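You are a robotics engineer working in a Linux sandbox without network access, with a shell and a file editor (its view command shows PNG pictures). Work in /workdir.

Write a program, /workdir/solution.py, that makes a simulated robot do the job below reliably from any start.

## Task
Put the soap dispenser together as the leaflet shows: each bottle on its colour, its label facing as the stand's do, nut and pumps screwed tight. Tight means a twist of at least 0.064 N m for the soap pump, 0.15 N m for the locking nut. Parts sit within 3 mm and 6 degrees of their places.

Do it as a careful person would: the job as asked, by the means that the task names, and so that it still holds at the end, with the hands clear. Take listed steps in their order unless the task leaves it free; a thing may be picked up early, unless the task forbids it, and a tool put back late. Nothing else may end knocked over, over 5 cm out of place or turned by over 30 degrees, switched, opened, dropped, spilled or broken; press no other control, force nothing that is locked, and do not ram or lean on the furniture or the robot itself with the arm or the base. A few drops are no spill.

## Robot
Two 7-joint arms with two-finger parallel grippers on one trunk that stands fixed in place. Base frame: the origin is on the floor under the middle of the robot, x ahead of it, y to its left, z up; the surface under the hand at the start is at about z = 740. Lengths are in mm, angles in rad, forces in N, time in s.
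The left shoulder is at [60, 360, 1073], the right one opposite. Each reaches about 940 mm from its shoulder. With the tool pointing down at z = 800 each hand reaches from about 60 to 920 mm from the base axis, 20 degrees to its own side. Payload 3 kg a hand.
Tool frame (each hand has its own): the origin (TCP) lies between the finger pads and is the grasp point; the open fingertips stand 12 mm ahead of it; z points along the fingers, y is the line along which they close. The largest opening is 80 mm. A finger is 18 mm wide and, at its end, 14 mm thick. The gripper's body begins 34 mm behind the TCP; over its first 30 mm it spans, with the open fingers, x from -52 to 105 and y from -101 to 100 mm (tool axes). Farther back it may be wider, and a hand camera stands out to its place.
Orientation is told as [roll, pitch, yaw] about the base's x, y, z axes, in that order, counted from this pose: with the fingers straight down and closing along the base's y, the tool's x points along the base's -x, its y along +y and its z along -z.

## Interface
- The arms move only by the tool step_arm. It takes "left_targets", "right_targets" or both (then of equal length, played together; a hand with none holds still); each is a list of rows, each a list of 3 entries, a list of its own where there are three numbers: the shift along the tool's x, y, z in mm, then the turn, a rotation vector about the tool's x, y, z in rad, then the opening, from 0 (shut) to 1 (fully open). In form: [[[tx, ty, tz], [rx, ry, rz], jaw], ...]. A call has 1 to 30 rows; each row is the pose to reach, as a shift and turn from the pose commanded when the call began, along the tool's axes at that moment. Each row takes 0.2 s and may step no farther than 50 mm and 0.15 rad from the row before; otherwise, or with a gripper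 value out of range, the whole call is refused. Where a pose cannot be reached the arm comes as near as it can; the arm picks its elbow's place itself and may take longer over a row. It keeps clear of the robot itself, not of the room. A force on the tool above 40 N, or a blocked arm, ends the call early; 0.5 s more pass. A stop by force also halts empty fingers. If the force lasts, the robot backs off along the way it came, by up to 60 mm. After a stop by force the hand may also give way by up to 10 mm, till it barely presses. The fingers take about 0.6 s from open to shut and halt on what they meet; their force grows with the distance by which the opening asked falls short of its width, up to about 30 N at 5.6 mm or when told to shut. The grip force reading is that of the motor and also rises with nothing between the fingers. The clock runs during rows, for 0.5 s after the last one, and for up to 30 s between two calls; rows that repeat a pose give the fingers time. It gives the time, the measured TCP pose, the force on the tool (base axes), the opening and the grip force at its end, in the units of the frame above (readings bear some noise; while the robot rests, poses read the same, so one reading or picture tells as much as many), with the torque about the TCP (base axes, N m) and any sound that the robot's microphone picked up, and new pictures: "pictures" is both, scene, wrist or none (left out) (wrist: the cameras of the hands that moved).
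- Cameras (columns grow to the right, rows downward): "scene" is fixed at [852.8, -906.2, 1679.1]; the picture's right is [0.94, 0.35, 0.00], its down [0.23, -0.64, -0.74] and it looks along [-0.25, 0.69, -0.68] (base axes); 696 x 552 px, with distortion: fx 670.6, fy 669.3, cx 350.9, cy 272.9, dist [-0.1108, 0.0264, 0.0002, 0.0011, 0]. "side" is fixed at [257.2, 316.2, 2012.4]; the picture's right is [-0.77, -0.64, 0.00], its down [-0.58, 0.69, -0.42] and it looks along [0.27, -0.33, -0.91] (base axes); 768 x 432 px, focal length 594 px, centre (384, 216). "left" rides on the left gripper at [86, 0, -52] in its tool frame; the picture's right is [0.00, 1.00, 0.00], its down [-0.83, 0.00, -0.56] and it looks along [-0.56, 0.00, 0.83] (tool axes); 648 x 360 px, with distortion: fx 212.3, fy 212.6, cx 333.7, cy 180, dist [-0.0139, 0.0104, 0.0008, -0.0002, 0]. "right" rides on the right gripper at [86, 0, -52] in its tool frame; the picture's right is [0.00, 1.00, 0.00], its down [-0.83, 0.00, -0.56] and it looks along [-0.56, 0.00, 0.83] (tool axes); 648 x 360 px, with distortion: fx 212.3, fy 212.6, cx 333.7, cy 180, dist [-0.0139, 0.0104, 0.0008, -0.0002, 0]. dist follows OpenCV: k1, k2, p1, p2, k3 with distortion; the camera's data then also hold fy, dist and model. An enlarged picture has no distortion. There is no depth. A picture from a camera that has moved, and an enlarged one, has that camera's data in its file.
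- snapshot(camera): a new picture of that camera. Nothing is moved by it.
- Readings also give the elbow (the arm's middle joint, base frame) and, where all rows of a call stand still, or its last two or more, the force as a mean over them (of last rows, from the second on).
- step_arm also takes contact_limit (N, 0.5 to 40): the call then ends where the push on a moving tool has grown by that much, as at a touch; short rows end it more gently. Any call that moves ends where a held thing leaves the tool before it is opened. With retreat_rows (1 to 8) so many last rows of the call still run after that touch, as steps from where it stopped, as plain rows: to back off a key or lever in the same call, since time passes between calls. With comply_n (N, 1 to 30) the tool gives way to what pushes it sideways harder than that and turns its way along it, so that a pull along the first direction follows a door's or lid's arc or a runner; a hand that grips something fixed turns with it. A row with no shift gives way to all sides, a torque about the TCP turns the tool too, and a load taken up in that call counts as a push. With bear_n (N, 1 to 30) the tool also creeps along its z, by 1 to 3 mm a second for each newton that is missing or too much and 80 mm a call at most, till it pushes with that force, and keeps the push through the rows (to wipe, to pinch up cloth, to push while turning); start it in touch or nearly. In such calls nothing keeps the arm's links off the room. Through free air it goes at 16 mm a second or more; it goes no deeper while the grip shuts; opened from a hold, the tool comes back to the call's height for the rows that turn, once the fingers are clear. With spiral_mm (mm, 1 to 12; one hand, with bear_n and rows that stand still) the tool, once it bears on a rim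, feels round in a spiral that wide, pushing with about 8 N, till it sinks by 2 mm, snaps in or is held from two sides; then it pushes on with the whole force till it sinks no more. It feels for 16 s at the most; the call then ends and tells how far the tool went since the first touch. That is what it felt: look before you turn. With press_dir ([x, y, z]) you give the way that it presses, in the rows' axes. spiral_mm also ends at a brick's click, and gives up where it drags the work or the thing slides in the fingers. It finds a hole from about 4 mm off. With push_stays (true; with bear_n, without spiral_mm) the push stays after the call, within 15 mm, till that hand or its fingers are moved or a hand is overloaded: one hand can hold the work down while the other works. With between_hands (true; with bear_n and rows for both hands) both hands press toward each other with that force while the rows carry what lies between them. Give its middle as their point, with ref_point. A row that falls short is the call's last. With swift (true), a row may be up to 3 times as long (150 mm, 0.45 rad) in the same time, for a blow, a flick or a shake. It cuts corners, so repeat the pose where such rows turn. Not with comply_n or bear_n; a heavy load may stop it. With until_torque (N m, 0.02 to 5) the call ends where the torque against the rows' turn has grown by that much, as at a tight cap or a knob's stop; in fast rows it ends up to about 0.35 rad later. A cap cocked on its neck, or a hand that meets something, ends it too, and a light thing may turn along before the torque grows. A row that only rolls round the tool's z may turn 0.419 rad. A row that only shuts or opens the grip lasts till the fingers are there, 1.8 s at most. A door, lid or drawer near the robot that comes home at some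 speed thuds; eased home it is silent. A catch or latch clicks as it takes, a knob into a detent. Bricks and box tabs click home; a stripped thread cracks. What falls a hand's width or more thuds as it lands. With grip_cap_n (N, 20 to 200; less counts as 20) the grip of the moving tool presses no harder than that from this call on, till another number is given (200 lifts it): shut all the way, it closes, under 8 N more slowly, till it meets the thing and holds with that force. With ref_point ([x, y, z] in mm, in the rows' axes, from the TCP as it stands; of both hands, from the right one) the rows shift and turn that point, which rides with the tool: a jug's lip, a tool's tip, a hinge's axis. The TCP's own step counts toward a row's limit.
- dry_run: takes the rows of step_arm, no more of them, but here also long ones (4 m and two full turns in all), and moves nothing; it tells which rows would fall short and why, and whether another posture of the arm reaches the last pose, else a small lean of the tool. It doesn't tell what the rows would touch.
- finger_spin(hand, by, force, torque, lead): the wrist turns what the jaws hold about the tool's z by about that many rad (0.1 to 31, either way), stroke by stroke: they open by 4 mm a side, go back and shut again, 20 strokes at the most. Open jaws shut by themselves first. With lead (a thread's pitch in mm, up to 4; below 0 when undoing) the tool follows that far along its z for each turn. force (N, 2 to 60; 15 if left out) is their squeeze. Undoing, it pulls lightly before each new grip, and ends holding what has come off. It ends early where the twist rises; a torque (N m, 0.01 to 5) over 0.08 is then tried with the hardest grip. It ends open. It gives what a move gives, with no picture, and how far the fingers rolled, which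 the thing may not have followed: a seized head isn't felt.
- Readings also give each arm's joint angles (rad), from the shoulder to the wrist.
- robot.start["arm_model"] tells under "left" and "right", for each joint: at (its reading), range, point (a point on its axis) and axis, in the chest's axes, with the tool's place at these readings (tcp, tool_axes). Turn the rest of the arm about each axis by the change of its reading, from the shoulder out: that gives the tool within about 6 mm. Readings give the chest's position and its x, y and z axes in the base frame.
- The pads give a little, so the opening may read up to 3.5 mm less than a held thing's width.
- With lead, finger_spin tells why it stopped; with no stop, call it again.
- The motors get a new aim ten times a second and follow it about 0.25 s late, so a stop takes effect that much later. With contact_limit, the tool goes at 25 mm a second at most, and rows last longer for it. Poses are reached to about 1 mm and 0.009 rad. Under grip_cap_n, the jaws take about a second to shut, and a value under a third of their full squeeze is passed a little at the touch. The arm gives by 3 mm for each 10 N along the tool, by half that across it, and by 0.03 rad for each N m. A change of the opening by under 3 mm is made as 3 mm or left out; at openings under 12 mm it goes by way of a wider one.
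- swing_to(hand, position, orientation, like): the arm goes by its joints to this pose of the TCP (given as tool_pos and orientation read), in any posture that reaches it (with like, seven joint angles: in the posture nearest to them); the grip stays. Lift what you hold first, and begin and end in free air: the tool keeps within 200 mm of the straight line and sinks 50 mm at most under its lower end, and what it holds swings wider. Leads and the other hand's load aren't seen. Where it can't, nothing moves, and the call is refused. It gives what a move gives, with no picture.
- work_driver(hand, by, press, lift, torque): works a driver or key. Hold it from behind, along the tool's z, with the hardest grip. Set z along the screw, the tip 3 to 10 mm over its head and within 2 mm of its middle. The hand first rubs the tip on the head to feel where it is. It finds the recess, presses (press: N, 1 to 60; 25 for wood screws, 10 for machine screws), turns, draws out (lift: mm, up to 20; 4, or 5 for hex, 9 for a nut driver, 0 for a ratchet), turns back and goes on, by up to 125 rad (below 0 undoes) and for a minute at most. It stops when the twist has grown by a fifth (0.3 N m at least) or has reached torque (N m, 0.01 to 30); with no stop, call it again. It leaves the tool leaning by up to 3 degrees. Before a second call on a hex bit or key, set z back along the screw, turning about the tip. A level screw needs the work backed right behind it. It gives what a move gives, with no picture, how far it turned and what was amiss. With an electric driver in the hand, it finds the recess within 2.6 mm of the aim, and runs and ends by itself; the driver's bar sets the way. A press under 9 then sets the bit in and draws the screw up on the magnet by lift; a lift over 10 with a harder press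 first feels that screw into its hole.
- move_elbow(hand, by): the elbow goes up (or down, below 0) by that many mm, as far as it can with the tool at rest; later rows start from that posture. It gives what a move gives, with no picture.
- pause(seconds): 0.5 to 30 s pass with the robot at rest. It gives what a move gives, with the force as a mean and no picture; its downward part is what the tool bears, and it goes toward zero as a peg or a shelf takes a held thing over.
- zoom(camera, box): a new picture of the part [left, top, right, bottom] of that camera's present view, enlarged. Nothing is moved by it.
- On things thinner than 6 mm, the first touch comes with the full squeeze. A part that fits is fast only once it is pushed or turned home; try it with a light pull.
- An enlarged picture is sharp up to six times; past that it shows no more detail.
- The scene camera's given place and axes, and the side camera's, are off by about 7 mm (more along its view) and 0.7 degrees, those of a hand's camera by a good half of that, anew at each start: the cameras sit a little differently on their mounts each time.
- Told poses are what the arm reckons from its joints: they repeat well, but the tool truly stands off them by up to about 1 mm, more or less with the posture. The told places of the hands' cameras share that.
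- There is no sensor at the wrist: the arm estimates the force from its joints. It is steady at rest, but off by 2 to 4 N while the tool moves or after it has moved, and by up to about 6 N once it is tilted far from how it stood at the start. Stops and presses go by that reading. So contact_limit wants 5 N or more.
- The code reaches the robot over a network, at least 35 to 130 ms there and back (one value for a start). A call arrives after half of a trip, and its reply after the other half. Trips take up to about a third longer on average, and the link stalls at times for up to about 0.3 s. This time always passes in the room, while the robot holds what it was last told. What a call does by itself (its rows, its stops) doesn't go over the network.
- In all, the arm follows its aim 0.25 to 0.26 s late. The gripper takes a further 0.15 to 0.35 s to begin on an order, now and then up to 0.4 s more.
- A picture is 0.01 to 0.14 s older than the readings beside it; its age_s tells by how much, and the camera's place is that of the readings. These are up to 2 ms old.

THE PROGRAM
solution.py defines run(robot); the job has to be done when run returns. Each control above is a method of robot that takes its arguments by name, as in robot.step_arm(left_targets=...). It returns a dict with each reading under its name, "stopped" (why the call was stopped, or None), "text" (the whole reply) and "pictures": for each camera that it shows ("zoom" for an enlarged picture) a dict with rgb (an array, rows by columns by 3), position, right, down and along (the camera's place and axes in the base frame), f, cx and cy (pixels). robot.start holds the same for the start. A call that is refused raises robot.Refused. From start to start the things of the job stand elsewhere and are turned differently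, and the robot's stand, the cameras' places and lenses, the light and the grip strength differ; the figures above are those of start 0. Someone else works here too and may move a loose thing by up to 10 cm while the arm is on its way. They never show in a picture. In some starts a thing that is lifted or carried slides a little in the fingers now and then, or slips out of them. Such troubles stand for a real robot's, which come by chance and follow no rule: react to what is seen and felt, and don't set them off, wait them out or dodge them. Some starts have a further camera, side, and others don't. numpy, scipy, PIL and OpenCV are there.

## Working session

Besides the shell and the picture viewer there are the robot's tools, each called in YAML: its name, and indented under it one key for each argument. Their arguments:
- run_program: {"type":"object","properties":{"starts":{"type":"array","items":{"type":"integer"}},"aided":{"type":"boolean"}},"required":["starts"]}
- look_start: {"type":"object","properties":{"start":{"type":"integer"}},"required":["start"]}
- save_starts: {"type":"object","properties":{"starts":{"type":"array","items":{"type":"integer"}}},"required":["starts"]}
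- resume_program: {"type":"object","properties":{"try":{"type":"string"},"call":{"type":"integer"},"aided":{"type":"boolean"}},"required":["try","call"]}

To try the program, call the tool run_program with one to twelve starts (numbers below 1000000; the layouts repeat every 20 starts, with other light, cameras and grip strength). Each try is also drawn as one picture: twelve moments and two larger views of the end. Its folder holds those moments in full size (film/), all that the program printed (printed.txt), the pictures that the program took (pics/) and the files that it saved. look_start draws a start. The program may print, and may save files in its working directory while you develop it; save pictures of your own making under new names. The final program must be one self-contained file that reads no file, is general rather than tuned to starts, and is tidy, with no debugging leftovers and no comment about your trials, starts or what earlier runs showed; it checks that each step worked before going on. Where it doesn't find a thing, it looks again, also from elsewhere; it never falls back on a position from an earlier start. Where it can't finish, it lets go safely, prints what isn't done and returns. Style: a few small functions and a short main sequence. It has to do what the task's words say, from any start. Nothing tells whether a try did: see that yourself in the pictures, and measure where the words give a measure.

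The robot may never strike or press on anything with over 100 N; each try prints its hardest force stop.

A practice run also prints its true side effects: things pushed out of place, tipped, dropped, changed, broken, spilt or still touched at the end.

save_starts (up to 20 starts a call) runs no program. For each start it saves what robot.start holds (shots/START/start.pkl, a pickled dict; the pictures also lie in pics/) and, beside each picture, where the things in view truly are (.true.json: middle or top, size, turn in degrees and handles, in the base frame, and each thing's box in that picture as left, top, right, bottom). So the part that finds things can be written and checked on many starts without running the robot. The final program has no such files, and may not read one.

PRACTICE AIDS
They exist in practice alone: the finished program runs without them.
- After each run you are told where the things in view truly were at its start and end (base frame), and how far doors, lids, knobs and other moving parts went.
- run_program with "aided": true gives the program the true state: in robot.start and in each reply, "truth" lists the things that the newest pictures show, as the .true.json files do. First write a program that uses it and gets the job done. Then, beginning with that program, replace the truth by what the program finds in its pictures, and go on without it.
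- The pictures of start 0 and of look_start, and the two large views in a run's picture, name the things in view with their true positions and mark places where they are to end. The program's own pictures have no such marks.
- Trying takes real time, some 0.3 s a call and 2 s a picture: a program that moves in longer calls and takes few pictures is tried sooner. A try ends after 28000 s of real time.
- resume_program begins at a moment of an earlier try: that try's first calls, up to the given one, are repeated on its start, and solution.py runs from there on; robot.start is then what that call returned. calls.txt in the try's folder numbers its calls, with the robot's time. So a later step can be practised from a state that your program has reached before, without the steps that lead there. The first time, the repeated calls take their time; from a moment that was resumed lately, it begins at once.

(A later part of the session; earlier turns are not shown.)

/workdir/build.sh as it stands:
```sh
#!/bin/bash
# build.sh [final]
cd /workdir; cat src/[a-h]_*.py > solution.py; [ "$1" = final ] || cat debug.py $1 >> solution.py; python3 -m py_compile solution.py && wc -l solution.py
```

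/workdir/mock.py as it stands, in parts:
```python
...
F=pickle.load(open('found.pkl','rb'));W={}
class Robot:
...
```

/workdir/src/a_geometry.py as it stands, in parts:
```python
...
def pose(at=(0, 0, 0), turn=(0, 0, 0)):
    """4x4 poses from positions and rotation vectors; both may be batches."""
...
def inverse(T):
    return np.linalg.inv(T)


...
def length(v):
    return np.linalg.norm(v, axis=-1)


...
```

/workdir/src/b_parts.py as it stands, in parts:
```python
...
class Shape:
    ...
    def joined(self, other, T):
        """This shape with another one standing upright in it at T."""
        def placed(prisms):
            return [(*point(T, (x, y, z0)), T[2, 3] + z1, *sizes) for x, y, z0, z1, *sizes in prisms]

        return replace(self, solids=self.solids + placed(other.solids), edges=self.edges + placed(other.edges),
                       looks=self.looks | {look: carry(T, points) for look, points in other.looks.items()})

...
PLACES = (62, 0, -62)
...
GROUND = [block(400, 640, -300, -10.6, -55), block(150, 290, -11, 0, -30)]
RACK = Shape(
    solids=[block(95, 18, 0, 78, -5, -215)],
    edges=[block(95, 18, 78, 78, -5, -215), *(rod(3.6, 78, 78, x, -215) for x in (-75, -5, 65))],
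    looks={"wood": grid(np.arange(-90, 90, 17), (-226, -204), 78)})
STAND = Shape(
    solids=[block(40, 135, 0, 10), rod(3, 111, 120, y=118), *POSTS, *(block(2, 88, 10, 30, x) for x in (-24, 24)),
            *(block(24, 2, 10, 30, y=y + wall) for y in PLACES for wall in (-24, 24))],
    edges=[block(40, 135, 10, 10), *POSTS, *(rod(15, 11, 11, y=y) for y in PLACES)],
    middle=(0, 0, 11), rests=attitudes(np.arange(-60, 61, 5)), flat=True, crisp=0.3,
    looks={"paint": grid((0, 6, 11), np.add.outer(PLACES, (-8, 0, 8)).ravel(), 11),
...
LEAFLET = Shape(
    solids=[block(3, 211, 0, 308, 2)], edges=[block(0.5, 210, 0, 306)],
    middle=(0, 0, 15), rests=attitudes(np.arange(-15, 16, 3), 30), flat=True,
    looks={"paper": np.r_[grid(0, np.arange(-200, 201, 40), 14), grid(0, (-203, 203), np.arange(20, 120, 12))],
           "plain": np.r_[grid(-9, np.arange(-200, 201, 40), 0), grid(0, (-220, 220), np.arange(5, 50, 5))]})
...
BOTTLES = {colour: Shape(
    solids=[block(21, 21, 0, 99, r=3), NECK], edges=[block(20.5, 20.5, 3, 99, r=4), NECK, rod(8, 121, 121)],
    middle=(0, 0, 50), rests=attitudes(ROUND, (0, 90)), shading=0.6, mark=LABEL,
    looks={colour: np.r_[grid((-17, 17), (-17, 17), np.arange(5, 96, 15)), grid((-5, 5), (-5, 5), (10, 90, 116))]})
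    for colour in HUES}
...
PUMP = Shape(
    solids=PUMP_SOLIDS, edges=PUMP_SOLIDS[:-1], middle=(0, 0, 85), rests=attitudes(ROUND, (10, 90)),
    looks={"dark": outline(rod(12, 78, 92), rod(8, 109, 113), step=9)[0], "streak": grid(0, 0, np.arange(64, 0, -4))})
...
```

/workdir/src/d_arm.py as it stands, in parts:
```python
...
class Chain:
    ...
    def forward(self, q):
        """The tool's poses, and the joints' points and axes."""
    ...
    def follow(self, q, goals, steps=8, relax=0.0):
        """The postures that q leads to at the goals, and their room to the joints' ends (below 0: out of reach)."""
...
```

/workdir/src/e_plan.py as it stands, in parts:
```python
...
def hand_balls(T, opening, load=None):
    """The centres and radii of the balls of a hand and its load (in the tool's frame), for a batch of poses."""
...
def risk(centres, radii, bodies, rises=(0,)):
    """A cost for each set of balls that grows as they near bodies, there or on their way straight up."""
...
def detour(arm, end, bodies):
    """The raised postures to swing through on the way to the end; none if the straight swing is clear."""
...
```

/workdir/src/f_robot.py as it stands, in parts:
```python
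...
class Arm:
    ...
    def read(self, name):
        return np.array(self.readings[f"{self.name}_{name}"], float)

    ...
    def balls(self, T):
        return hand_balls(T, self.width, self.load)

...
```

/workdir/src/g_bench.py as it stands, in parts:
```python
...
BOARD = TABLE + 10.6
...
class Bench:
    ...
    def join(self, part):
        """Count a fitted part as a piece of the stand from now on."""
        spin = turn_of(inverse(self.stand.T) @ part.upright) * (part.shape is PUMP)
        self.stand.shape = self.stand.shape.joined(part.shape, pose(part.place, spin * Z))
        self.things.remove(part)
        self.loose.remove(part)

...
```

run_program:
  starts: [114,115,116,117,118,119,120,121,122,123]

```text
start 114: the program ran to its end; ended at 1114 s after 683 calls; force stops 1, the hardest at 76 N; side effects: none; picture: runs/040_start114/film.png
truly, at the start (base frame, mm): yellow dispenser bottle middle [591.0, 304.0, 811.0], turned 89.0 degrees; blue dispenser bottle middle [555.0, 232.0, 811.0], turned -115.0 degrees; green dispenser bottle middle [765.0, 340.0, 811.0], turned 131.0 degrees; locking bar middle [561.0, 23.0, 758.0], turned 93.0 degrees; soap pump middle [754.0, -245.0, 754.0], turned 92.0 degrees; soap pump middle [642.0, -198.0, 764.0], turned 63.0 degrees; soap pump middle [735.0, -47.0, 762.0], turned 73.0 degrees; locking nut middle [481.0, -31.0, 759.0], turned 175.0 degrees; dispenser work board middle [625.0, 60.0, 784.0], turned -90.0 degrees; dispenser stand middle [655.0, 60.0, 813.0], turned -90.0 degrees
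truly, at the end (base frame, mm): yellow dispenser bottle middle [655.0, 122.0, 821.0], turned -92.0 degrees; blue dispenser bottle middle [654.0, 60.0, 821.0], turned -92.0 degrees; green dispenser bottle middle [654.0, -2.0, 821.0], turned -92.0 degrees; locking bar middle [654.0, 59.0, 857.0], turned 90.0 degrees; soap pump middle [651.0, 121.0, 850.0], turned -85.0 degrees; soap pump middle [651.0, 60.0, 850.0], turned -93.0 degrees; soap pump middle [651.0, -2.0, 850.0], turned -94.0 degrees; locking nut middle [654.0, -58.0, 873.0], turned 157.0 degrees
truly, parts that move: iron heat dial turns from 0 (shut) to 270 (open) degrees: 0 at the start, 0 to 0 on the way, 0 at the end
The dispenser is assembled.

start 115: the program ran to its end; ended at 802 s after 585 calls; force stops 0; side effects: none; picture: runs/040_start115/film.png
truly, at the start (base frame, mm): yellow dispenser bottle middle [721.0, 252.0, 811.0], turned -37.0 degrees; blue dispenser bottle middle [750.0, 147.0, 811.0], turned -108.0 degrees; green dispenser bottle middle [658.0, 387.0, 761.0], turned 82.0 degrees; locking bar middle [550.0, 31.0, 758.0], turned 101.0 degrees; soap pump middle [664.0, -332.0, 753.0], turned 76.0 degrees; soap pump middle [782.0, -273.0, 754.0], turned -17.0 degrees; soap pump middle [585.0, -258.0, 764.0], turned 86.0 degrees; locking nut middle [462.0, -269.0, 753.0], turned -79.0 degrees; dispenser work board middle [625.0, 10.0, 784.0], turned -90.0 degrees; soap dispenser leaflet middle [894.0, 87.0, 873.0], turned -88.0 degrees; dispenser stand middle [655.0, 10.0, 813.0], turned -90.0 degrees
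truly, at the end (base frame, mm): yellow dispenser bottle middle [655.0, 72.0, 821.0], turned -92.0 degrees; blue dispenser bottle middle [655.0, 10.0, 821.0], turned -91.0 degrees; green dispenser bottle middle [655.0, -52.0, 821.0], turned -92.0 degrees; locking bar middle [656.0, 10.0, 857.0], turned 90.0 degrees; soap pump middle [652.0, 71.0, 850.0], turned -81.0 degrees; soap pump middle [651.0, 10.0, 850.0], turned -91.0 degrees; soap pump middle [651.0, -52.0, 850.0], turned -92.0 degrees; locking nut middle [655.0, -108.0, 873.0], turned 4.0 degrees
truly, parts that move: iron heat dial turns from 0 (shut) to 270 (open) degrees: 0 at the start, 0 to 0 on the way, 0 at the end
The dispenser is assembled.

start 116: the program ran to its end; ended at 805 s after 531 calls; force stops 0; side effects: none; picture: runs/040_start116/film.png
truly, at the start (base frame, mm): yellow dispenser bottle middle [488.0, 239.0, 761.0], turned -117.0 degrees; blue dispenser bottle middle [723.0, 257.0, 811.0], turned 68.0 degrees; green dispenser bottle middle [839.0, 282.0, 811.0], turned -171.0 degrees; locking bar middle [635.0, 10.0, 758.0], turned -90.0 degrees; soap pump middle [627.0, -268.0, 754.0], turned 13.0 degrees; soap pump middle [563.0, -127.0, 754.0], turned -103.0 degrees; soap pump middle [700.0, -323.0, 753.0], turned -115.0 degrees; locking nut middle [831.0, -110.0, 759.0], turned 17.0 degrees; dispenser work board middle [725.0, 10.0, 784.0], turned -90.0 degrees; dispenser stand middle [755.0, 10.0, 813.0], turned -90.0 degrees
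truly, at the end (base frame, mm): yellow dispenser bottle middle [754.0, 71.0, 821.0], turned -92.0 degrees; blue dispenser bottle middle [754.0, 9.0, 821.0], turned -92.0 degrees; green dispenser bottle middle [754.0, -53.0, 821.0], turned -92.0 degrees; locking bar middle [754.0, 10.0, 857.0], turned -90.0 degrees; soap pump middle [751.0, -53.0, 850.0], turned -89.0 degrees; soap pump middle [751.0, 71.0, 850.0], turned -93.0 degrees; soap pump middle [751.0, 9.0, 850.0], turned -94.0 degrees; locking nut middle [754.0, -109.0, 873.0], turned 46.0 degrees
The dispenser is assembled.

start 117: the program ran to its end; ended at 706 s after 527 calls; force stops 0; side effects: none; picture: runs/040_start117/film.png
truly, at the start (base frame, mm): yellow dispenser bottle middle [600.0, 237.0, 811.0], turned -75.0 degrees; blue dispenser bottle middle [514.0, 257.0, 811.0], turned -105.0 degrees; green dispenser bottle middle [732.0, -32.0, 811.0], turned 80.0 degrees; locking bar middle [566.0, 17.0, 758.0], turned 92.0 degrees; soap pump middle [524.0, -187.0, 762.0], turned -86.0 degrees; soap pump middle [748.0, -128.0, 767.0], turned 67.0 degrees; soap pump middle [692.0, -270.0, 764.0], turned -105.0 degrees; locking nut middle [479.0, -34.0, 759.0], turned -62.0 degrees; dispenser stand middle [655.0, 10.0, 813.0], turned -90.0 degrees; dispenser work board middle [625.0, 10.0, 784.0], turned -90.0 degrees
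truly, at the end (base frame, mm): yellow dispenser bottle middle [655.0, 72.0, 821.0], turned -92.0 degrees; blue dispenser bottle middle [655.0, 10.0, 821.0], turned -92.0 degrees; green dispenser bottle middle [655.0, -52.0, 821.0], turned -92.0 degrees; locking bar middle [655.0, 11.0, 857.0], turned 90.0 degrees; soap pump middle [651.0, 71.0, 850.0], turned -84.0 degrees; soap pump middle [651.0, -52.0, 850.0], turned -94.0 degrees; soap pump middle [651.0, 9.0, 850.0], turned -87.0 degrees; locking nut middle [654.0, -108.0, 873.0], turned -103.0 degrees
The dispenser is assembled.

start 118: the program ran to its end; ended at 982 s after 646 calls; force stops 0; side effects: none; picture: runs/040_start118/film.png
truly, at the start (base frame, mm): yellow dispenser bottle middle [609.0, 262.0, 811.0], turned 70.0 degrees; blue dispenser bottle middle [485.0, 235.0, 811.0], turned -143.0 degrees; green dispenser bottle middle [745.0, 201.0, 811.0], turned -121.0 degrees; locking bar middle [535.0, 60.0, 758.0], turned -90.0 degrees; soap pump middle [714.0, -190.0, 764.0], turned 73.0 degrees; soap pump middle [657.0, -183.0, 811.0], turned 38.0 degrees; soap pump middle [749.0, -140.0, 764.0], turned -137.0 degrees; locking nut middle [456.0, -48.0, 748.0], turned -109.0 degrees; dispenser stand middle [655.0, 60.0, 813.0], turned -90.0 degrees; dispenser work board middle [625.0, 60.0, 784.0], turned -90.0 degrees; soap dispenser leaflet middle [901.0, 74.0, 873.0], turned -90.0 degrees
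truly, at the end (base frame, mm): yellow dispenser bottle middle [655.0, 122.0, 821.0], turned -92.0 degrees; blue dispenser bottle middle [655.0, 60.0, 821.0], turned -92.0 degrees; green dispenser bottle middle [654.0, -2.0, 821.0], turned -92.0 degrees; locking bar middle [655.0, 60.0, 857.0], turned -90.0 degrees; soap pump middle [651.0, 60.0, 850.0], turned -89.0 degrees; soap pump middle [651.0, 121.0, 850.0], turned -84.0 degrees; soap pump middle [651.0, -2.0, 850.0], turned -94.0 degrees; locking nut middle [654.0, -58.0, 873.0], turned -121.0 degrees
truly, parts that move: iron heat dial turns from 0 (shut) to 270 (open) degrees: 0 at the start, 0 to 0 on the way, 0 at the end
The dispenser is assembled.

start 119: the program ran to its end; ended at 820 s after 540 calls; force stops 0; side effects: none; picture: runs/040_start119/film.png
truly, at the start (base frame, mm): yellow dispenser bottle middle [418.0, 240.0, 761.0], turned 79.0 degrees; blue dispenser bottle middle [553.0, 297.0, 811.0], turned -177.0 degrees; green dispenser bottle middle [671.0, 323.0, 811.0], turned 161.0 degrees; locking bar middle [585.0, 60.0, 758.0], turned -90.0 degrees; soap pump middle [505.0, -220.0, 755.0], turned -148.0 degrees; soap pump middle [689.0, -190.0, 765.0], turned 88.0 degrees; soap pump middle [768.0, 48.0, 764.0], turned 165.0 degrees; locking nut middle [648.0, -243.0, 752.0], turned -11.0 degrees; dispenser work board middle [675.0, 60.0, 784.0], turned -90.0 degrees; dispenser stand middle [705.0, 60.0, 813.0], turned -90.0 degrees; soap dispenser leaflet middle [945.0, 86.0, 873.0], turned -91.0 degrees
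truly, at the end (base frame, mm): yellow dispenser bottle middle [705.0, 122.0, 821.0], turned -92.0 degrees; blue dispenser bottle middle [705.0, 60.0, 821.0], turned -92.0 degrees; green dispenser bottle middle [705.0, -2.0, 821.0], turned -92.0 degrees; locking bar middle [705.0, 60.0, 857.0], turned -90.0 degrees; soap pump middle [702.0, 122.0, 850.0], turned -91.0 degrees; soap pump middle [702.0, -2.0, 850.0], turned -91.0 degrees; soap pump middle [702.0, 60.0, 850.0], turned -90.0 degrees; locking nut middle [705.0, -58.0, 873.0], turned 84.0 degrees
The dispenser is assembled.

start 120: the program ran to its end; ended at 767 s after 543 calls; force stops 0; side effects: none; picture: runs/040_start120/film.png
truly, at the start (base frame, mm): yellow dispenser bottle middle [670.0, 245.0, 811.0], turned 125.0 degrees; blue dispenser bottle middle [376.0, -123.0, 761.0], turned 19.0 degrees; green dispenser bottle middle [746.0, 110.0, 811.0], turned -130.0 degrees; locking bar middle [535.0, -40.0, 758.0], turned -90.0 degrees; soap pump middle [769.0, -301.0, 754.0], turned 60.0 degrees; soap pump middle [662.0, -229.0, 812.0], turned -143.0 degrees; soap pump middle [604.0, -302.0, 764.0], turned 58.0 degrees; locking nut middle [461.0, -271.0, 748.0], turned 126.0 degrees; dispenser work board middle [625.0, -40.0, 784.0], turned -90.0 degrees; dispenser stand middle [655.0, -40.0, 813.0], turned -90.0 degrees; soap dispenser leaflet middle [891.0, -16.0, 873.0], turned -91.0 degrees
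truly, at the end (base frame, mm): yellow dispenser bottle middle [655.0, 22.0, 821.0], turned -92.0 degrees; blue dispenser bottle middle [655.0, -40.0, 821.0], turned -92.0 degrees; green dispenser bottle middle [655.0, -102.0, 821.0], turned -92.0 degrees; locking bar middle [655.0, -39.0, 857.0], turned -90.0 degrees; soap pump middle [651.0, -102.0, 850.0], turned -90.0 degrees; soap pump middle [651.0, 22.0, 850.0], turned -92.0 degrees; soap pump middle [651.0, -40.0, 850.0], turned -90.0 degrees; locking nut middle [655.0, -158.0, 873.0], turned 87.0 degrees
truly, parts that move: iron heat dial turns from 0 (shut) to 270 (open) degrees: 0 at the start, 0 to 0 on the way, 0 at the end
The dispenser is assembled.

start 121: the program ran to its end; ended at 872 s after 615 calls; force stops 0; side effects: none; picture: runs/040_start121/film.png
truly, at the start (base frame, mm): yellow dispenser bottle middle [754.0, 143.0, 811.0], turned 128.0 degrees; blue dispenser bottle middle [696.0, 482.0, 761.0], turned -168.0 degrees; green dispenser bottle middle [875.0, 344.0, 763.0], turned -107.0 degrees; locking bar middle [535.0, 110.0, 758.0], turned -90.0 degrees; soap pump middle [762.0, -188.0, 764.0], turned -160.0 degrees; soap pump middle [617.0, -182.0, 764.0], turned -119.0 degrees; soap pump middle [400.0, -48.0, 753.0], turned 35.0 degrees; locking nut middle [482.0, -172.0, 759.0], turned -168.0 degrees; dispenser stand middle [655.0, 110.0, 813.0], turned -90.0 degrees; dispenser work board middle [625.0, 110.0, 784.0], turned -90.0 degrees
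truly, at the end (base frame, mm): yellow dispenser bottle middle [655.0, 172.0, 821.0], turned -92.0 degrees; blue dispenser bottle middle [655.0, 110.0, 821.0], turned -92.0 degrees; green dispenser bottle middle [654.0, 48.0, 821.0], turned -92.0 degrees; locking bar middle [654.0, 110.0, 857.0], turned -90.0 degrees; soap pump middle [651.0, 110.0, 850.0], turned -92.0 degrees; soap pump middle [651.0, 48.0, 850.0], turned -90.0 degrees; soap pump middle [651.0, 172.0, 850.0], turned -94.0 degrees; locking nut middle [654.0, -8.0, 873.0], turned -155.0 degrees
truly, parts that move: iron heat dial turns from 0 (shut) to 270 (open) degrees: 0 at the start, 0 to 0 on the way, 0 at the end
The dispenser is assembled.

start 122: the program ran to its end; ended at 890 s after 585 calls; force stops 0; side effects: none; picture: runs/040_start122/film.png
truly, at the start (base frame, mm): yellow dispenser bottle middle [647.0, 180.0, 811.0], turned 117.0 degrees; blue dispenser bottle middle [776.0, 494.0, 761.0], turned 11.0 degrees; green dispenser bottle middle [837.0, 266.0, 811.0], turned 103.0 degrees; locking bar middle [631.0, -21.0, 758.0], turned -92.0 degrees; soap pump middle [748.0, -182.0, 753.0], turned -1.0 degrees; soap pump middle [750.0, -46.0, 764.0], turned 77.0 degrees; soap pump middle [819.0, -207.0, 753.0], turned -93.0 degrees; locking nut middle [827.0, 103.0, 759.0], turned -127.0 degrees; dispenser stand middle [755.0, 110.0, 813.0], turned -90.0 degrees; dispenser work board middle [725.0, 110.0, 784.0], turned -90.0 degrees
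truly, at the end (base frame, mm): yellow dispenser bottle middle [755.0, 172.0, 821.0], turned -92.0 degrees; blue dispenser bottle middle [755.0, 110.0, 821.0], turned -92.0 degrees; green dispenser bottle middle [755.0, 48.0, 821.0], turned -92.0 degrees; locking bar middle [755.0, 111.0, 857.0], turned -90.0 degrees; soap pump middle [752.0, 48.0, 850.0], turned -94.0 degrees; soap pump middle [752.0, 172.0, 850.0], turned -85.0 degrees; soap pump middle [752.0, 110.0, 850.0], turned -90.0 degrees; locking nut middle [755.0, -8.0, 873.0], turned 145.0 degrees
The dispenser is assembled.

start 123: the program ran to its end; ended at 675 s after 484 calls; force stops 0; side effects: none; picture: runs/040_start123/film.png
truly, at the start (base frame, mm): yellow dispenser bottle middle [588.0, 155.0, 811.0], turned -14.0 degrees; blue dispenser bottle middle [479.0, 165.0, 811.0], turned 177.0 degrees; green dispenser bottle middle [754.0, 146.0, 811.0], turned -66.0 degrees; locking bar middle [535.0, -90.0, 758.0], turned -90.0 degrees; soap pump middle [463.0, -233.0, 755.0], turned -179.0 degrees; soap pump middle [571.0, -381.0, 755.0], turned -9.0 degrees; soap pump middle [723.0, -1.0, 764.0], turned 132.0 degrees; locking nut middle [490.0, -338.0, 759.0], turned -5.0 degrees; dispenser work board middle [625.0, -90.0, 784.0], turned -90.0 degrees; dispenser stand middle [655.0, -90.0, 813.0], turned -90.0 degrees; soap dispenser leaflet middle [895.0, -90.0, 873.0], turned -90.0 degrees
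truly, at the end (base frame, mm): yellow dispenser bottle middle [655.0, -28.0, 821.0], turned -92.0 degrees; blue dispenser bottle middle [655.0, -90.0, 821.0], turned -92.0 degrees; green dispenser bottle middle [654.0, -152.0, 821.0], turned -92.0 degrees; locking bar middle [654.0, -89.0, 857.0], turned -90.0 degrees; soap pump middle [651.0, -152.0, 850.0], turned -91.0 degrees; soap pump middle [651.0, -28.0, 850.0], turned -91.0 degrees; soap pump middle [651.0, -90.0, 850.0], turned -88.0 degrees; locking nut middle [654.0, -208.0, 873.0], turned -27.0 degrees
The dispenser is assembled.
```

```bash
cd /workdir; cat > cl.py <<'E'
import sys
o='';last=-99
for l in open(f'/workdir/runs/{sys.argv[1]}/calls.txt'):
    w=l.split()
    if int(w[0])%25==0: o+=f' [{w[0]}@{float(w[1]):.0f}]'
    o+={'swing_to':'S','zoom':'.','step_arm':'-','finger_spin':'F'}.get(w[3],'?')
    if len(w)>4: o+='('+' '.join(w[4:])+')'
print(o)
E
python3 cl.py 040_start114
```

```text
SS.S......S......S...... [25@18]S......S..SS......S...... [50@36]S......S......S..SSS..S.. [75@78]S..S..SS..-SSSS.-.------S [100@119].-.-----.-.-S.-.------S.- [125@157].-----.-.-SS.-.------S..- [150@194]..-----.-..S.-S.-.------S [175@227]..-..-----.-..S.-S.-.---- [200@257]--SS..-..-----.-..S.-SSSS [225@293].-.----SSS..S..S..S..S..- [250@330]SSS.-.------S..-..--..--- [275@368]-.-..-S.-.------S..-..--. [300@394].----.-..-S.-.----------- [325@448]------------F-F-F-F-F-F-F [350@617]----.-..-S.-.------S.-.-- [375@651]---.-.-S.-.------S..-..-- [400@687]---.-..-SS.-.------------ [425@731]--------------.-..-S.-.-- [450@764]----S.-.-----.-.-S.-.---- [475@800]--S..-..-----.-..-S.-.--- [500@833]---------------------.-.. [525@869]-SS.-.------SSSS---SSS.-. [550@914]-----.-.--S..S..S..S..S.. [575@948]-SSSS.-.--------S.-.-----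 [600@989].-.SSSS..S..S..S..S..-S.- [625@1030].------S..-..-----.-..-S. [650@1065]-.----------------------- [675@1106]--.-..SS
```

View /workdir/runs/040_start114/film.png

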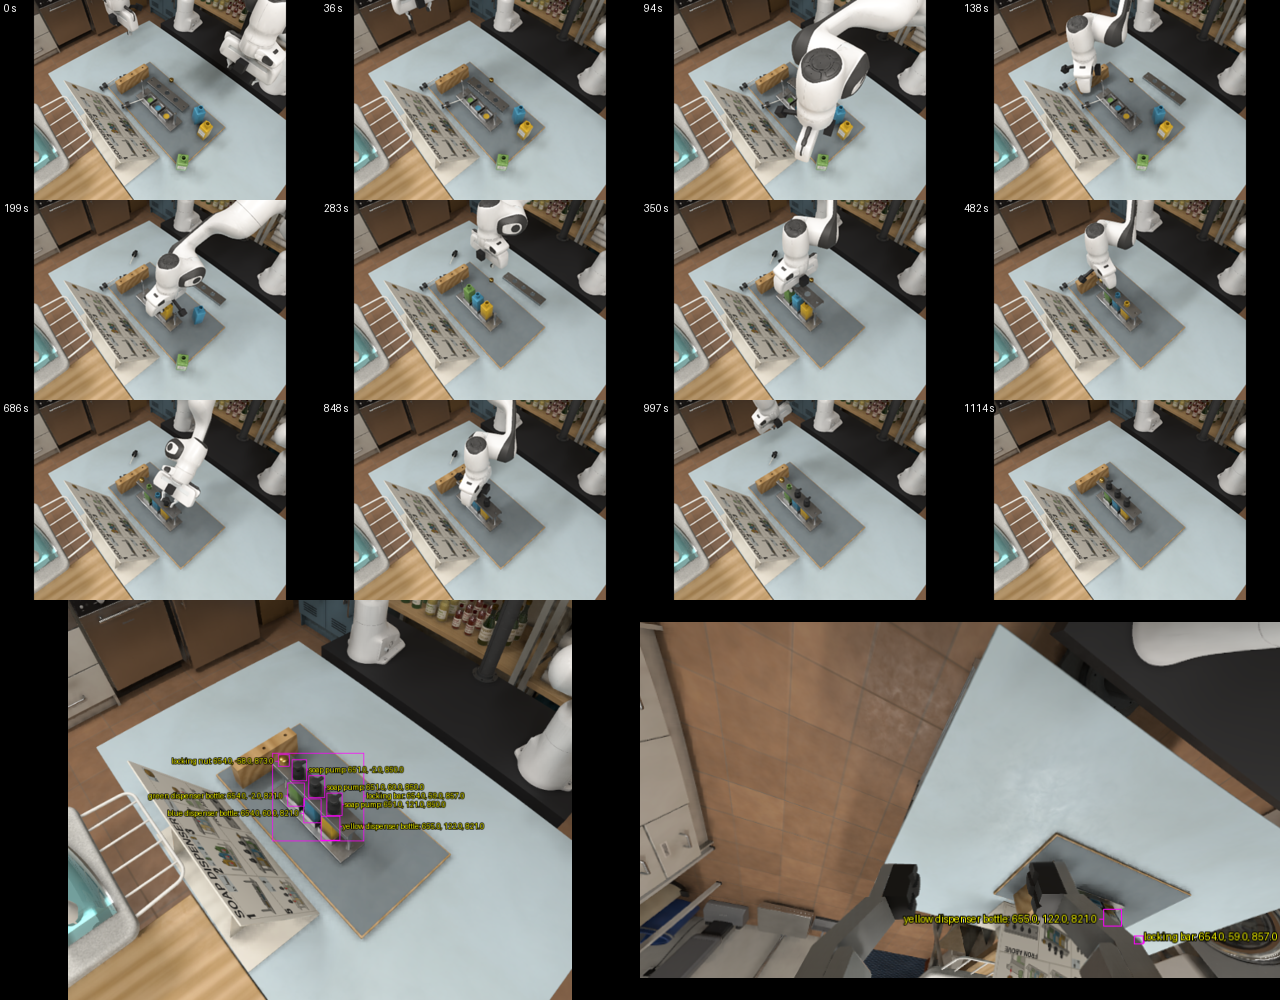

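```bash
cd /workdir && sed -n '525,548p;574,593p' runs/040_start114/calls.txt | tr '\n' ';'; cat > solution.py <<'E'
def run(robot):
    print('; '.join(l for l in robot.start['text'].split('\n') if not l.startswith('chest')))
E
```

```text
525 868.8 s step_arm;526 872.5 s swing_to;527 875.4 s swing_to;528 875.5 s zoom;529 879.2 s step_arm;530 879.3 s zoom;531 880.2 s step_arm;532 882.6 s step_arm;533 883.7 s step_arm;534 884.6 s step_arm;535 885.8 s step_arm;536 887.7 s step_arm;537 890.1 s swing_to;538 892.2 s swing_to;539 895.1 s swing_to;540 896.6 s swing_to;541 897.4 s step_arm;542 899.9 s step_arm;543 900.8 s step_arm;544 904.6 s swing_to;545 906.8 s swing_to;546 909.0 s swing_to;547 909.1 s zoom;548 912.6 s step_arm;574 945.6 s zoom;575 948.5 s step_arm;576 949.9 s swing_to;577 954.3 s swing_to;578 958.6 s swing_to;579 960.0 s swing_to;580 960.1 s zoom;581 963.8 s step_arm;582 963.9 s zoom;583 964.8 s step_arm;584 967.3 s step_arm;585 968.5 s step_arm;586 969.4 s step_arm;587 970.6 s step_arm;588 973.3 s step_arm;589 974.5 s step_arm;590 975.4 s step_arm;591 977.3 s swing_to;592 977.5 s zoom;593 980.8 s step_arm;
```

resume_program:
  try: "040_start114"
  call: 540

```text
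start 114: the program ran to its end; ended at 897 s after 0 calls; force stops 1, the hardest at 76 N; side effects: wj soap board is still touched; wj pump is still touched; picture: runs/041_start114/film.png
truly, at the start (base frame, mm): yellow dispenser bottle middle [591.0, 304.0, 811.0], turned 89.0 degrees; blue dispenser bottle middle [555.0, 232.0, 811.0], turned -115.0 degrees; green dispenser bottle middle [765.0, 340.0, 811.0], turned 131.0 degrees; locking bar middle [561.0, 23.0, 758.0], turned 93.0 degrees; soap pump middle [754.0, -245.0, 754.0], turned 92.0 degrees; soap pump middle [642.0, -198.0, 764.0], turned 63.0 degrees; soap pump middle [735.0, -47.0, 762.0], turned 73.0 degrees; locking nut middle [481.0, -31.0, 759.0], turned 175.0 degrees; dispenser work board middle [625.0, 60.0, 784.0], turned -90.0 degrees; dispenser stand middle [655.0, 60.0, 813.0], turned -90.0 degrees
truly, at the end (base frame, mm): yellow dispenser bottle middle [655.0, 122.0, 821.0], turned -92.0 degrees; blue dispenser bottle middle [655.0, 60.0, 821.0], turned -92.0 degrees; green dispenser bottle middle [654.0, -2.0, 821.0], turned -90.0 degrees; locking bar middle [654.0, 59.0, 857.0], turned 90.0 degrees; soap pump middle [651.0, 121.0, 850.0], turned -85.0 degrees; soap pump middle [651.0, 60.0, 850.0], turned -93.0 degrees; soap pump middle [556.0, -156.0, 847.0], turned 3.0 degrees; locking nut middle [654.0, -58.0, 873.0], turned 157.0 degrees; dispenser work board middle [625.0, 60.0, 784.0], turned -90.0 degrees; dispenser stand middle [655.0, 60.0, 813.0], turned -90.0 degrees; soap dispenser leaflet middle [899.0, 39.0, 873.0], turned -91.0 degrees
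truly, parts that move: iron heat dial turns from 0 (shut) to 270 (open) degrees: 0 at the start, 0 to 0 on the way, 0 at the end
time_s: 896.6; left_tool_pos: [329.6, 560.5, 1080.0]; left_orientation: [-0.002, -0.002, -0.503]; left_contact_force: [0.2, -1.4, -0.3]; left_torque: [0.08, 0.18, 0.16]; left_grip_width: 51.0; left_finger_force: 0.1; left_joint angles: [-0.593, -0.684, -0.042, 2.679, -0.026, 1.147, -1.119]; left_elbow: [-54.9, 286.9, 1370.0]; right_tool_pos: [571.1, -176.5, 836.3]; right_orientation: [-0.257, 0.124, 2.14]; right_contact_force: [-1.2, 0.4, 2.1]; right_torque: [0.03, -0.28, 0.13]; right_grip_width: 28.9; right_finger_force: 20.2; right_joint angles: [0.737, 0.382, -0.325, 2.41, 0.309, 0.099, -2.007]; right_elbow: [219.1, -250.9, 1337.0]; stops so far: 1, the hardest at 76 N; stopped (right hand): the force on the tool passed its limit at 76 N (the readings are from after the stop); the commanded pose is now the measured one
```

```bash
cd /workdir && cat > solution.py <<'E'
def run(robot):
    print([robot.start['right_' + k] for k in ('tool_pos', 'orientation', 'joint angles')])
E
```

```text
(no output)
```

resume_program:
  try: "040_start114"
  call: 536

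```text
start 114: the program ran to its end; ended at 888 s after 0 calls; force stops 0; side effects: wj pump is still touched; picture: runs/042_start114/film.png
truly, at the start (base frame, mm): yellow dispenser bottle middle [591.0, 304.0, 811.0], turned 89.0 degrees; blue dispenser bottle middle [555.0, 232.0, 811.0], turned -115.0 degrees; green dispenser bottle middle [765.0, 340.0, 811.0], turned 131.0 degrees; locking bar middle [561.0, 23.0, 758.0], turned 93.0 degrees; soap pump middle [754.0, -245.0, 754.0], turned 92.0 degrees; soap pump middle [642.0, -198.0, 764.0], turned 63.0 degrees; soap pump middle [735.0, -47.0, 762.0], turned 73.0 degrees; locking nut middle [481.0, -31.0, 759.0], turned 175.0 degrees; dispenser work board middle [625.0, 60.0, 784.0], turned -90.0 degrees; dispenser stand middle [655.0, 60.0, 813.0], turned -90.0 degrees
truly, at the end (base frame, mm): yellow dispenser bottle middle [655.0, 122.0, 821.0], turned -92.0 degrees; blue dispenser bottle middle [655.0, 60.0, 821.0], turned -92.0 degrees; green dispenser bottle middle [654.0, -2.0, 821.0], turned -90.0 degrees; locking bar middle [654.0, 59.0, 857.0], turned 90.0 degrees; soap pump middle [651.0, 121.0, 850.0], turned -85.0 degrees; soap pump middle [651.0, 60.0, 850.0], turned -93.0 degrees; soap pump middle [536.0, -323.0, 951.0], turned -55.0 degrees; locking nut middle [654.0, -58.0, 873.0], turned 157.0 degrees; dispenser work board middle [625.0, 60.0, 784.0], turned -90.0 degrees
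truly, parts that move: iron heat dial turns from 0 (shut) to 270 (open) degrees: 0 at the start, 0 to 0 on the way, 0 at the end
[[510.3, -337.6, 957.5], [0.002, -0.422, 0.609], [-2.162, 0.353, 2.093, 2.758, -0.143, 0.237, -0.571]]
```

resume_program:
  try: "040_start114"
  call: 539

```text
start 114: the program ran to its end; ended at 895 s after 0 calls; force stops 0; side effects: wj pump is still touched; picture: runs/043_start114/film.png
truly, at the start (base frame, mm): yellow dispenser bottle middle [591.0, 304.0, 811.0], turned 89.0 degrees; blue dispenser bottle middle [555.0, 232.0, 811.0], turned -115.0 degrees; green dispenser bottle middle [765.0, 340.0, 811.0], turned 131.0 degrees; locking bar middle [561.0, 23.0, 758.0], turned 93.0 degrees; soap pump middle [754.0, -245.0, 754.0], turned 92.0 degrees; soap pump middle [642.0, -198.0, 764.0], turned 63.0 degrees; soap pump middle [735.0, -47.0, 762.0], turned 73.0 degrees; locking nut middle [481.0, -31.0, 759.0], turned 175.0 degrees; dispenser work board middle [625.0, 60.0, 784.0], turned -90.0 degrees; dispenser stand middle [655.0, 60.0, 813.0], turned -90.0 degrees
truly, at the end (base frame, mm): yellow dispenser bottle middle [655.0, 122.0, 821.0], turned -92.0 degrees; blue dispenser bottle middle [655.0, 60.0, 821.0], turned -92.0 degrees; green dispenser bottle middle [654.0, -2.0, 821.0], turned -90.0 degrees; locking bar middle [654.0, 59.0, 857.0], turned 90.0 degrees; soap pump middle [651.0, 121.0, 850.0], turned -85.0 degrees; soap pump middle [651.0, 60.0, 850.0], turned -93.0 degrees; soap pump middle [542.0, -145.0, 842.0], turned 74.0 degrees; locking nut middle [654.0, -58.0, 873.0], turned 157.0 degrees; dispenser work board middle [625.0, 60.0, 784.0], turned -90.0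 degrees; dispenser stand middle [655.0, 60.0, 813.0], turned -90.0 degrees; soap dispenser leaflet middle [899.0, 39.0, 873.0], turned -91.0 degrees
[[545.9, -170.3, 857.9], [-0.251, -0.042, 2.011], [0.497, 0.258, -0.084, 2.47, 0.391, 0.176, -1.962]]
```

```bash
cd /workdir && cat > solution.py <<'E'
def run(robot):
    print('; '.join(l for l in robot.start['text'].split('\n') if not l.startswith(('chest', 'left'))))
E
```

```text
(no output)
```

resume_program:
  try: "040_start114"
  call: 588

```text
start 114: the program ran to its end; ended at 973 s after 0 calls; force stops 1, the hardest at 76 N; side effects: wj pump is still touched; picture: runs/044_start114/film.png
truly, at the start (base frame, mm): yellow dispenser bottle middle [591.0, 304.0, 811.0], turned 89.0 degrees; blue dispenser bottle middle [555.0, 232.0, 811.0], turned -115.0 degrees; green dispenser bottle middle [765.0, 340.0, 811.0], turned 131.0 degrees; locking bar middle [561.0, 23.0, 758.0], turned 93.0 degrees; soap pump middle [754.0, -245.0, 754.0], turned 92.0 degrees; soap pump middle [642.0, -198.0, 764.0], turned 63.0 degrees; soap pump middle [735.0, -47.0, 762.0], turned 73.0 degrees; locking nut middle [481.0, -31.0, 759.0], turned 175.0 degrees; dispenser work board middle [625.0, 60.0, 784.0], turned -90.0 degrees; dispenser stand middle [655.0, 60.0, 813.0], turned -90.0 degrees
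truly, at the end (base frame, mm): yellow dispenser bottle middle [655.0, 122.0, 821.0], turned -92.0 degrees; blue dispenser bottle middle [655.0, 60.0, 821.0], turned -92.0 degrees; green dispenser bottle middle [654.0, -2.0, 821.0], turned -90.0 degrees; locking bar middle [654.0, 59.0, 857.0], turned 90.0 degrees; soap pump middle [651.0, 121.0, 850.0], turned -85.0 degrees; soap pump middle [651.0, 60.0, 850.0], turned -93.0 degrees; soap pump middle [542.0, -317.0, 949.0], turned -57.0 degrees; locking nut middle [654.0, -58.0, 873.0], turned 157.0 degrees; dispenser work board middle [625.0, 60.0, 784.0], turned -90.0 degrees
time_s: 973.3; right_tool_pos: [516.5, -329.4, 954.5]; right_orientation: [0.0, 0.232, -2.569]; right_contact_force: [0.8, 0.7, -1.9]; right_torque: [0.02, -0.16, 0.15]; right_grip_width: 29.2; right_finger_force: 20.2; right_joint angles: [-1.887, 0.447, 1.847, 2.618, -0.606, 0.532, -3.259]; right_elbow: [99.1, -494.9, 1368.0]; right joints allow a turn about the tool's z of: [5.76, -0.698]; stops so far: 1, the hardest at 76 N
```

```bash
cd /workdir && ./build.sh final; cat > t48.py <<'E'
"""collect swings from made-up layouts -> swings.pkl"""
import newlay, mock
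from mock import *
def one(k):
    out=[];_d=mock.detour
    def det(arm,end,bodies):
        out.append((arm.name,arm.joints,end,arm.load,arm.width,[(T,'G' if p is GROUND else p) for T,p in bodies]));return []
    mock.detour=det;newlay.one(k);mock.detour=_d;return out
if __name__=='__main__':
    from multiprocessing import Pool
    pickle.dump(sum(Pool(2).map(one,range(40),1),[]),open('swings.pkl','wb'))
E
time python3 t48.py
cat > t49.py <<'E'
"""routes from odd start postures"""
from mock import *
from types import SimpleNamespace as N
S=pickle.load(open('swings.pkl','rb'));CH=Robot(0).ch
def one(i):
    name,q0,end,load,w,B=S[i];B=[(T,GROUND if isinstance(p,str) else p) for T,p in B];ch=CH[name];rg=np.random.default_rng(i)
    e=rg.uniform(-2.4,2.4);q,room=ch.follow((q0+[e,rg.uniform(0,.4),-e,0,0,0,0])[None],ch.forward(q0[None])[0],25)
    if room[0]<.05 or ch.forward(q)[1][0,3,2]<1200: return None
    q0=q[0];arm=N(joints=q0,chain=ch,name=name,balls=lambda T:hand_balls(T,w,load),T=ch.forward(q)[0][0]);t=time.time()
    try: R=[q0,*detour(arm,end,B),end]
    except Mishap: return i,-1,0,0,0,0,0
    t=time.time()-t;r=s=0
    for a,b in zip(R,R[1:]):
        T=ch.forward(np.linspace(a,b,40))[0];r=max(r,risk(*arm.balls(T),B).max());s=max(s,T[[0,-1],2,3].min()-T[:,2,3].min())
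    return i,len(R)-2,r,s,t,max(q[3] for q in R)-max(q0[3],end[3],2.75),abs(np.diff(R,axis=0)).max(1).sum()-abs(end-q0).max()
if __name__=='__main__':
    from multiprocessing import Pool
    W['o']=''
    I=[i for i,s in enumerate(S) if s[3] or i%3==0]
    D=np.array([d for d in Pool(2).map(one,I,10) if d]);np.save('routes.npy',D)
    print(len(D),'vias',np.unique(D[:,1],return_counts=True),'touch',(D[:,2]>=100).sum(),'near',(D[:,2]>2).sum(),'dips>35',(D[:,3]>35).sum(),'cpu',D[:,4].max(),'folded',(D[:,5]>0).sum(),'longer',(D[:,6]>1).sum())
    print(D[(D[:,2]>=100)|(D[:,1]<0),0][:20])
E
time python3 t49.py
```

```text
1660 solution.py
817 vias (array([0., 1., 2.]), array([686, 121,  10])) touch 0 near 0 dips>35 13 cpu 0.16212677955627441 folded 0 longer 10
[]
real	3m8.270s
user	6m9.875s
sys	0m2.934s

real	0m16.245s
user	0m31.613s
sys	0m0.162s
```

```bash
cd /workdir && python3 - <<'E'
s=open('t49.py').read()
s=s.replace("=S[i];","=S[i%len(S)];")
s=s.replace("    q0=q[0];arm","""    if i>=4*len(S):
        e=rg.uniform(-1.6,1.6);qe,room=ch.follow((end+[e,rg.uniform(0,.4),-e,0,0,0,0])[None],ch.forward(end[None])[0],25)
        if room[0]<.1 or ch.forward(qe)[1][0,3,2]<1150: return None
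        end=qe[0]
    q0=q[0];arm""")
s=s.replace("I=[i for i,s in enumerate(S) if s[3] or i%3==0]","I=[i+k*len(S) for k in range(8) for i,s in enumerate(S) if s[3] or (i+k)%6==0]")
open('t49.py','w').write(s)
E
time python3 t49.py
```

```text
4828 vias (array([0., 1., 2.]), array([3700, 1085,   43])) touch 2 near 2 dips>35 100 cpu 0.17187142372131348 folded 0 longer 34
[2147. 5813.]
real	2m4.196s
user	4m6.254s
sys	0m0.314s
```

```bash
cd /workdir && cat > t50.py <<'E'
from mock import *
from types import SimpleNamespace as N
np.set_printoptions(precision=2)
ch=Robot(14).ch['right'];a=np.array([.497,.258,-.084,2.47,.391,.176,-1.962]);b=np.array([.737,.382,-.325,2.41,.309,.099,-2.007])
line=a+np.outer(np.arange(0,12,.1),b-a);T=ch.forward(line)[0];k=length(T[:,:3,3]-(650,-2,1021)).argmin();end=line[k];print(end,T[k,:3,3])
S=pose((655,60,BOARD));sh=STAND
for y,c in zip(PLACES,BOTTLES.values()): sh=sh.joined(c,pose((0,y,10.4)))
for y in PLACES[:2]: sh=sh.joined(PUMP,pose((0,y,41.4)))
B=[(S,GROUND),(S,RACK.solids),(S,sh.solids),(F[14][1],LEAFLET.solids)]
load=inverse(T[k])@pose(T[k,:3,3]-88*Z),PUMP.solids
for q0 in np.array([[-2.162,.353,2.093,2.758,-.143,.237,-.571],[-1.887,.447,1.847,2.618,-.606,.532,-3.259],[-2.6,.5,2.4,2.7,0,.5,1]]):
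    arm=N(joints=q0,chain=ch,name='right',balls=lambda T:hand_balls(T,29,load))
    try: R=[q0,*detour(arm,end,B),end]
    except Mishap as e: print('refused');continue
    for u,v in zip(R,R[1:]):
        T=ch.forward(np.linspace(u,v,40))[0];print('  ',v,T[-1,:3,3].round(),'risk %.0f low %.0f'%(risk(*arm.balls(T),B).max(),T[:,2,3].min()),'tilt %.0f'%np.degrees(np.arccos(-T[-1,2,2])))
    print()
E
python3 t50.py
```

```text
[ 1.72  0.89 -1.31  2.16 -0.03 -0.22 -2.19] [ 664.57  -19.36 1047.6 ]
   [-0.4  -0.7   0.92  2.95  1.09  0.84 -1.96] [ 356. -227.  928.] risk 0 low 827 tilt 14
   [ 1.72  0.89 -1.31  2.16 -0.03 -0.22 -2.19] [ 665.  -19. 1048.] risk 3 low 861 tilt 65

   [-0.3  -0.5   0.87  2.94  0.81  0.72 -3.34] [ 336. -223.  896.] risk 0 low 838 tilt 7
   [ 1.72  0.89 -1.31  2.16 -0.03 -0.22 -2.19] [ 665.  -19. 1048.] risk 390 low 838 tilt 65

   [-0.8  -0.37  1.07  2.71  0.96  0.85 -1.11] [ 425. -237.  917.] risk 0 low 856 tilt 19
   [ 1.72  0.89 -1.31  2.16 -0.03 -0.22 -2.19] [ 665.  -19. 1048.] risk 531 low 831 tilt 65
```

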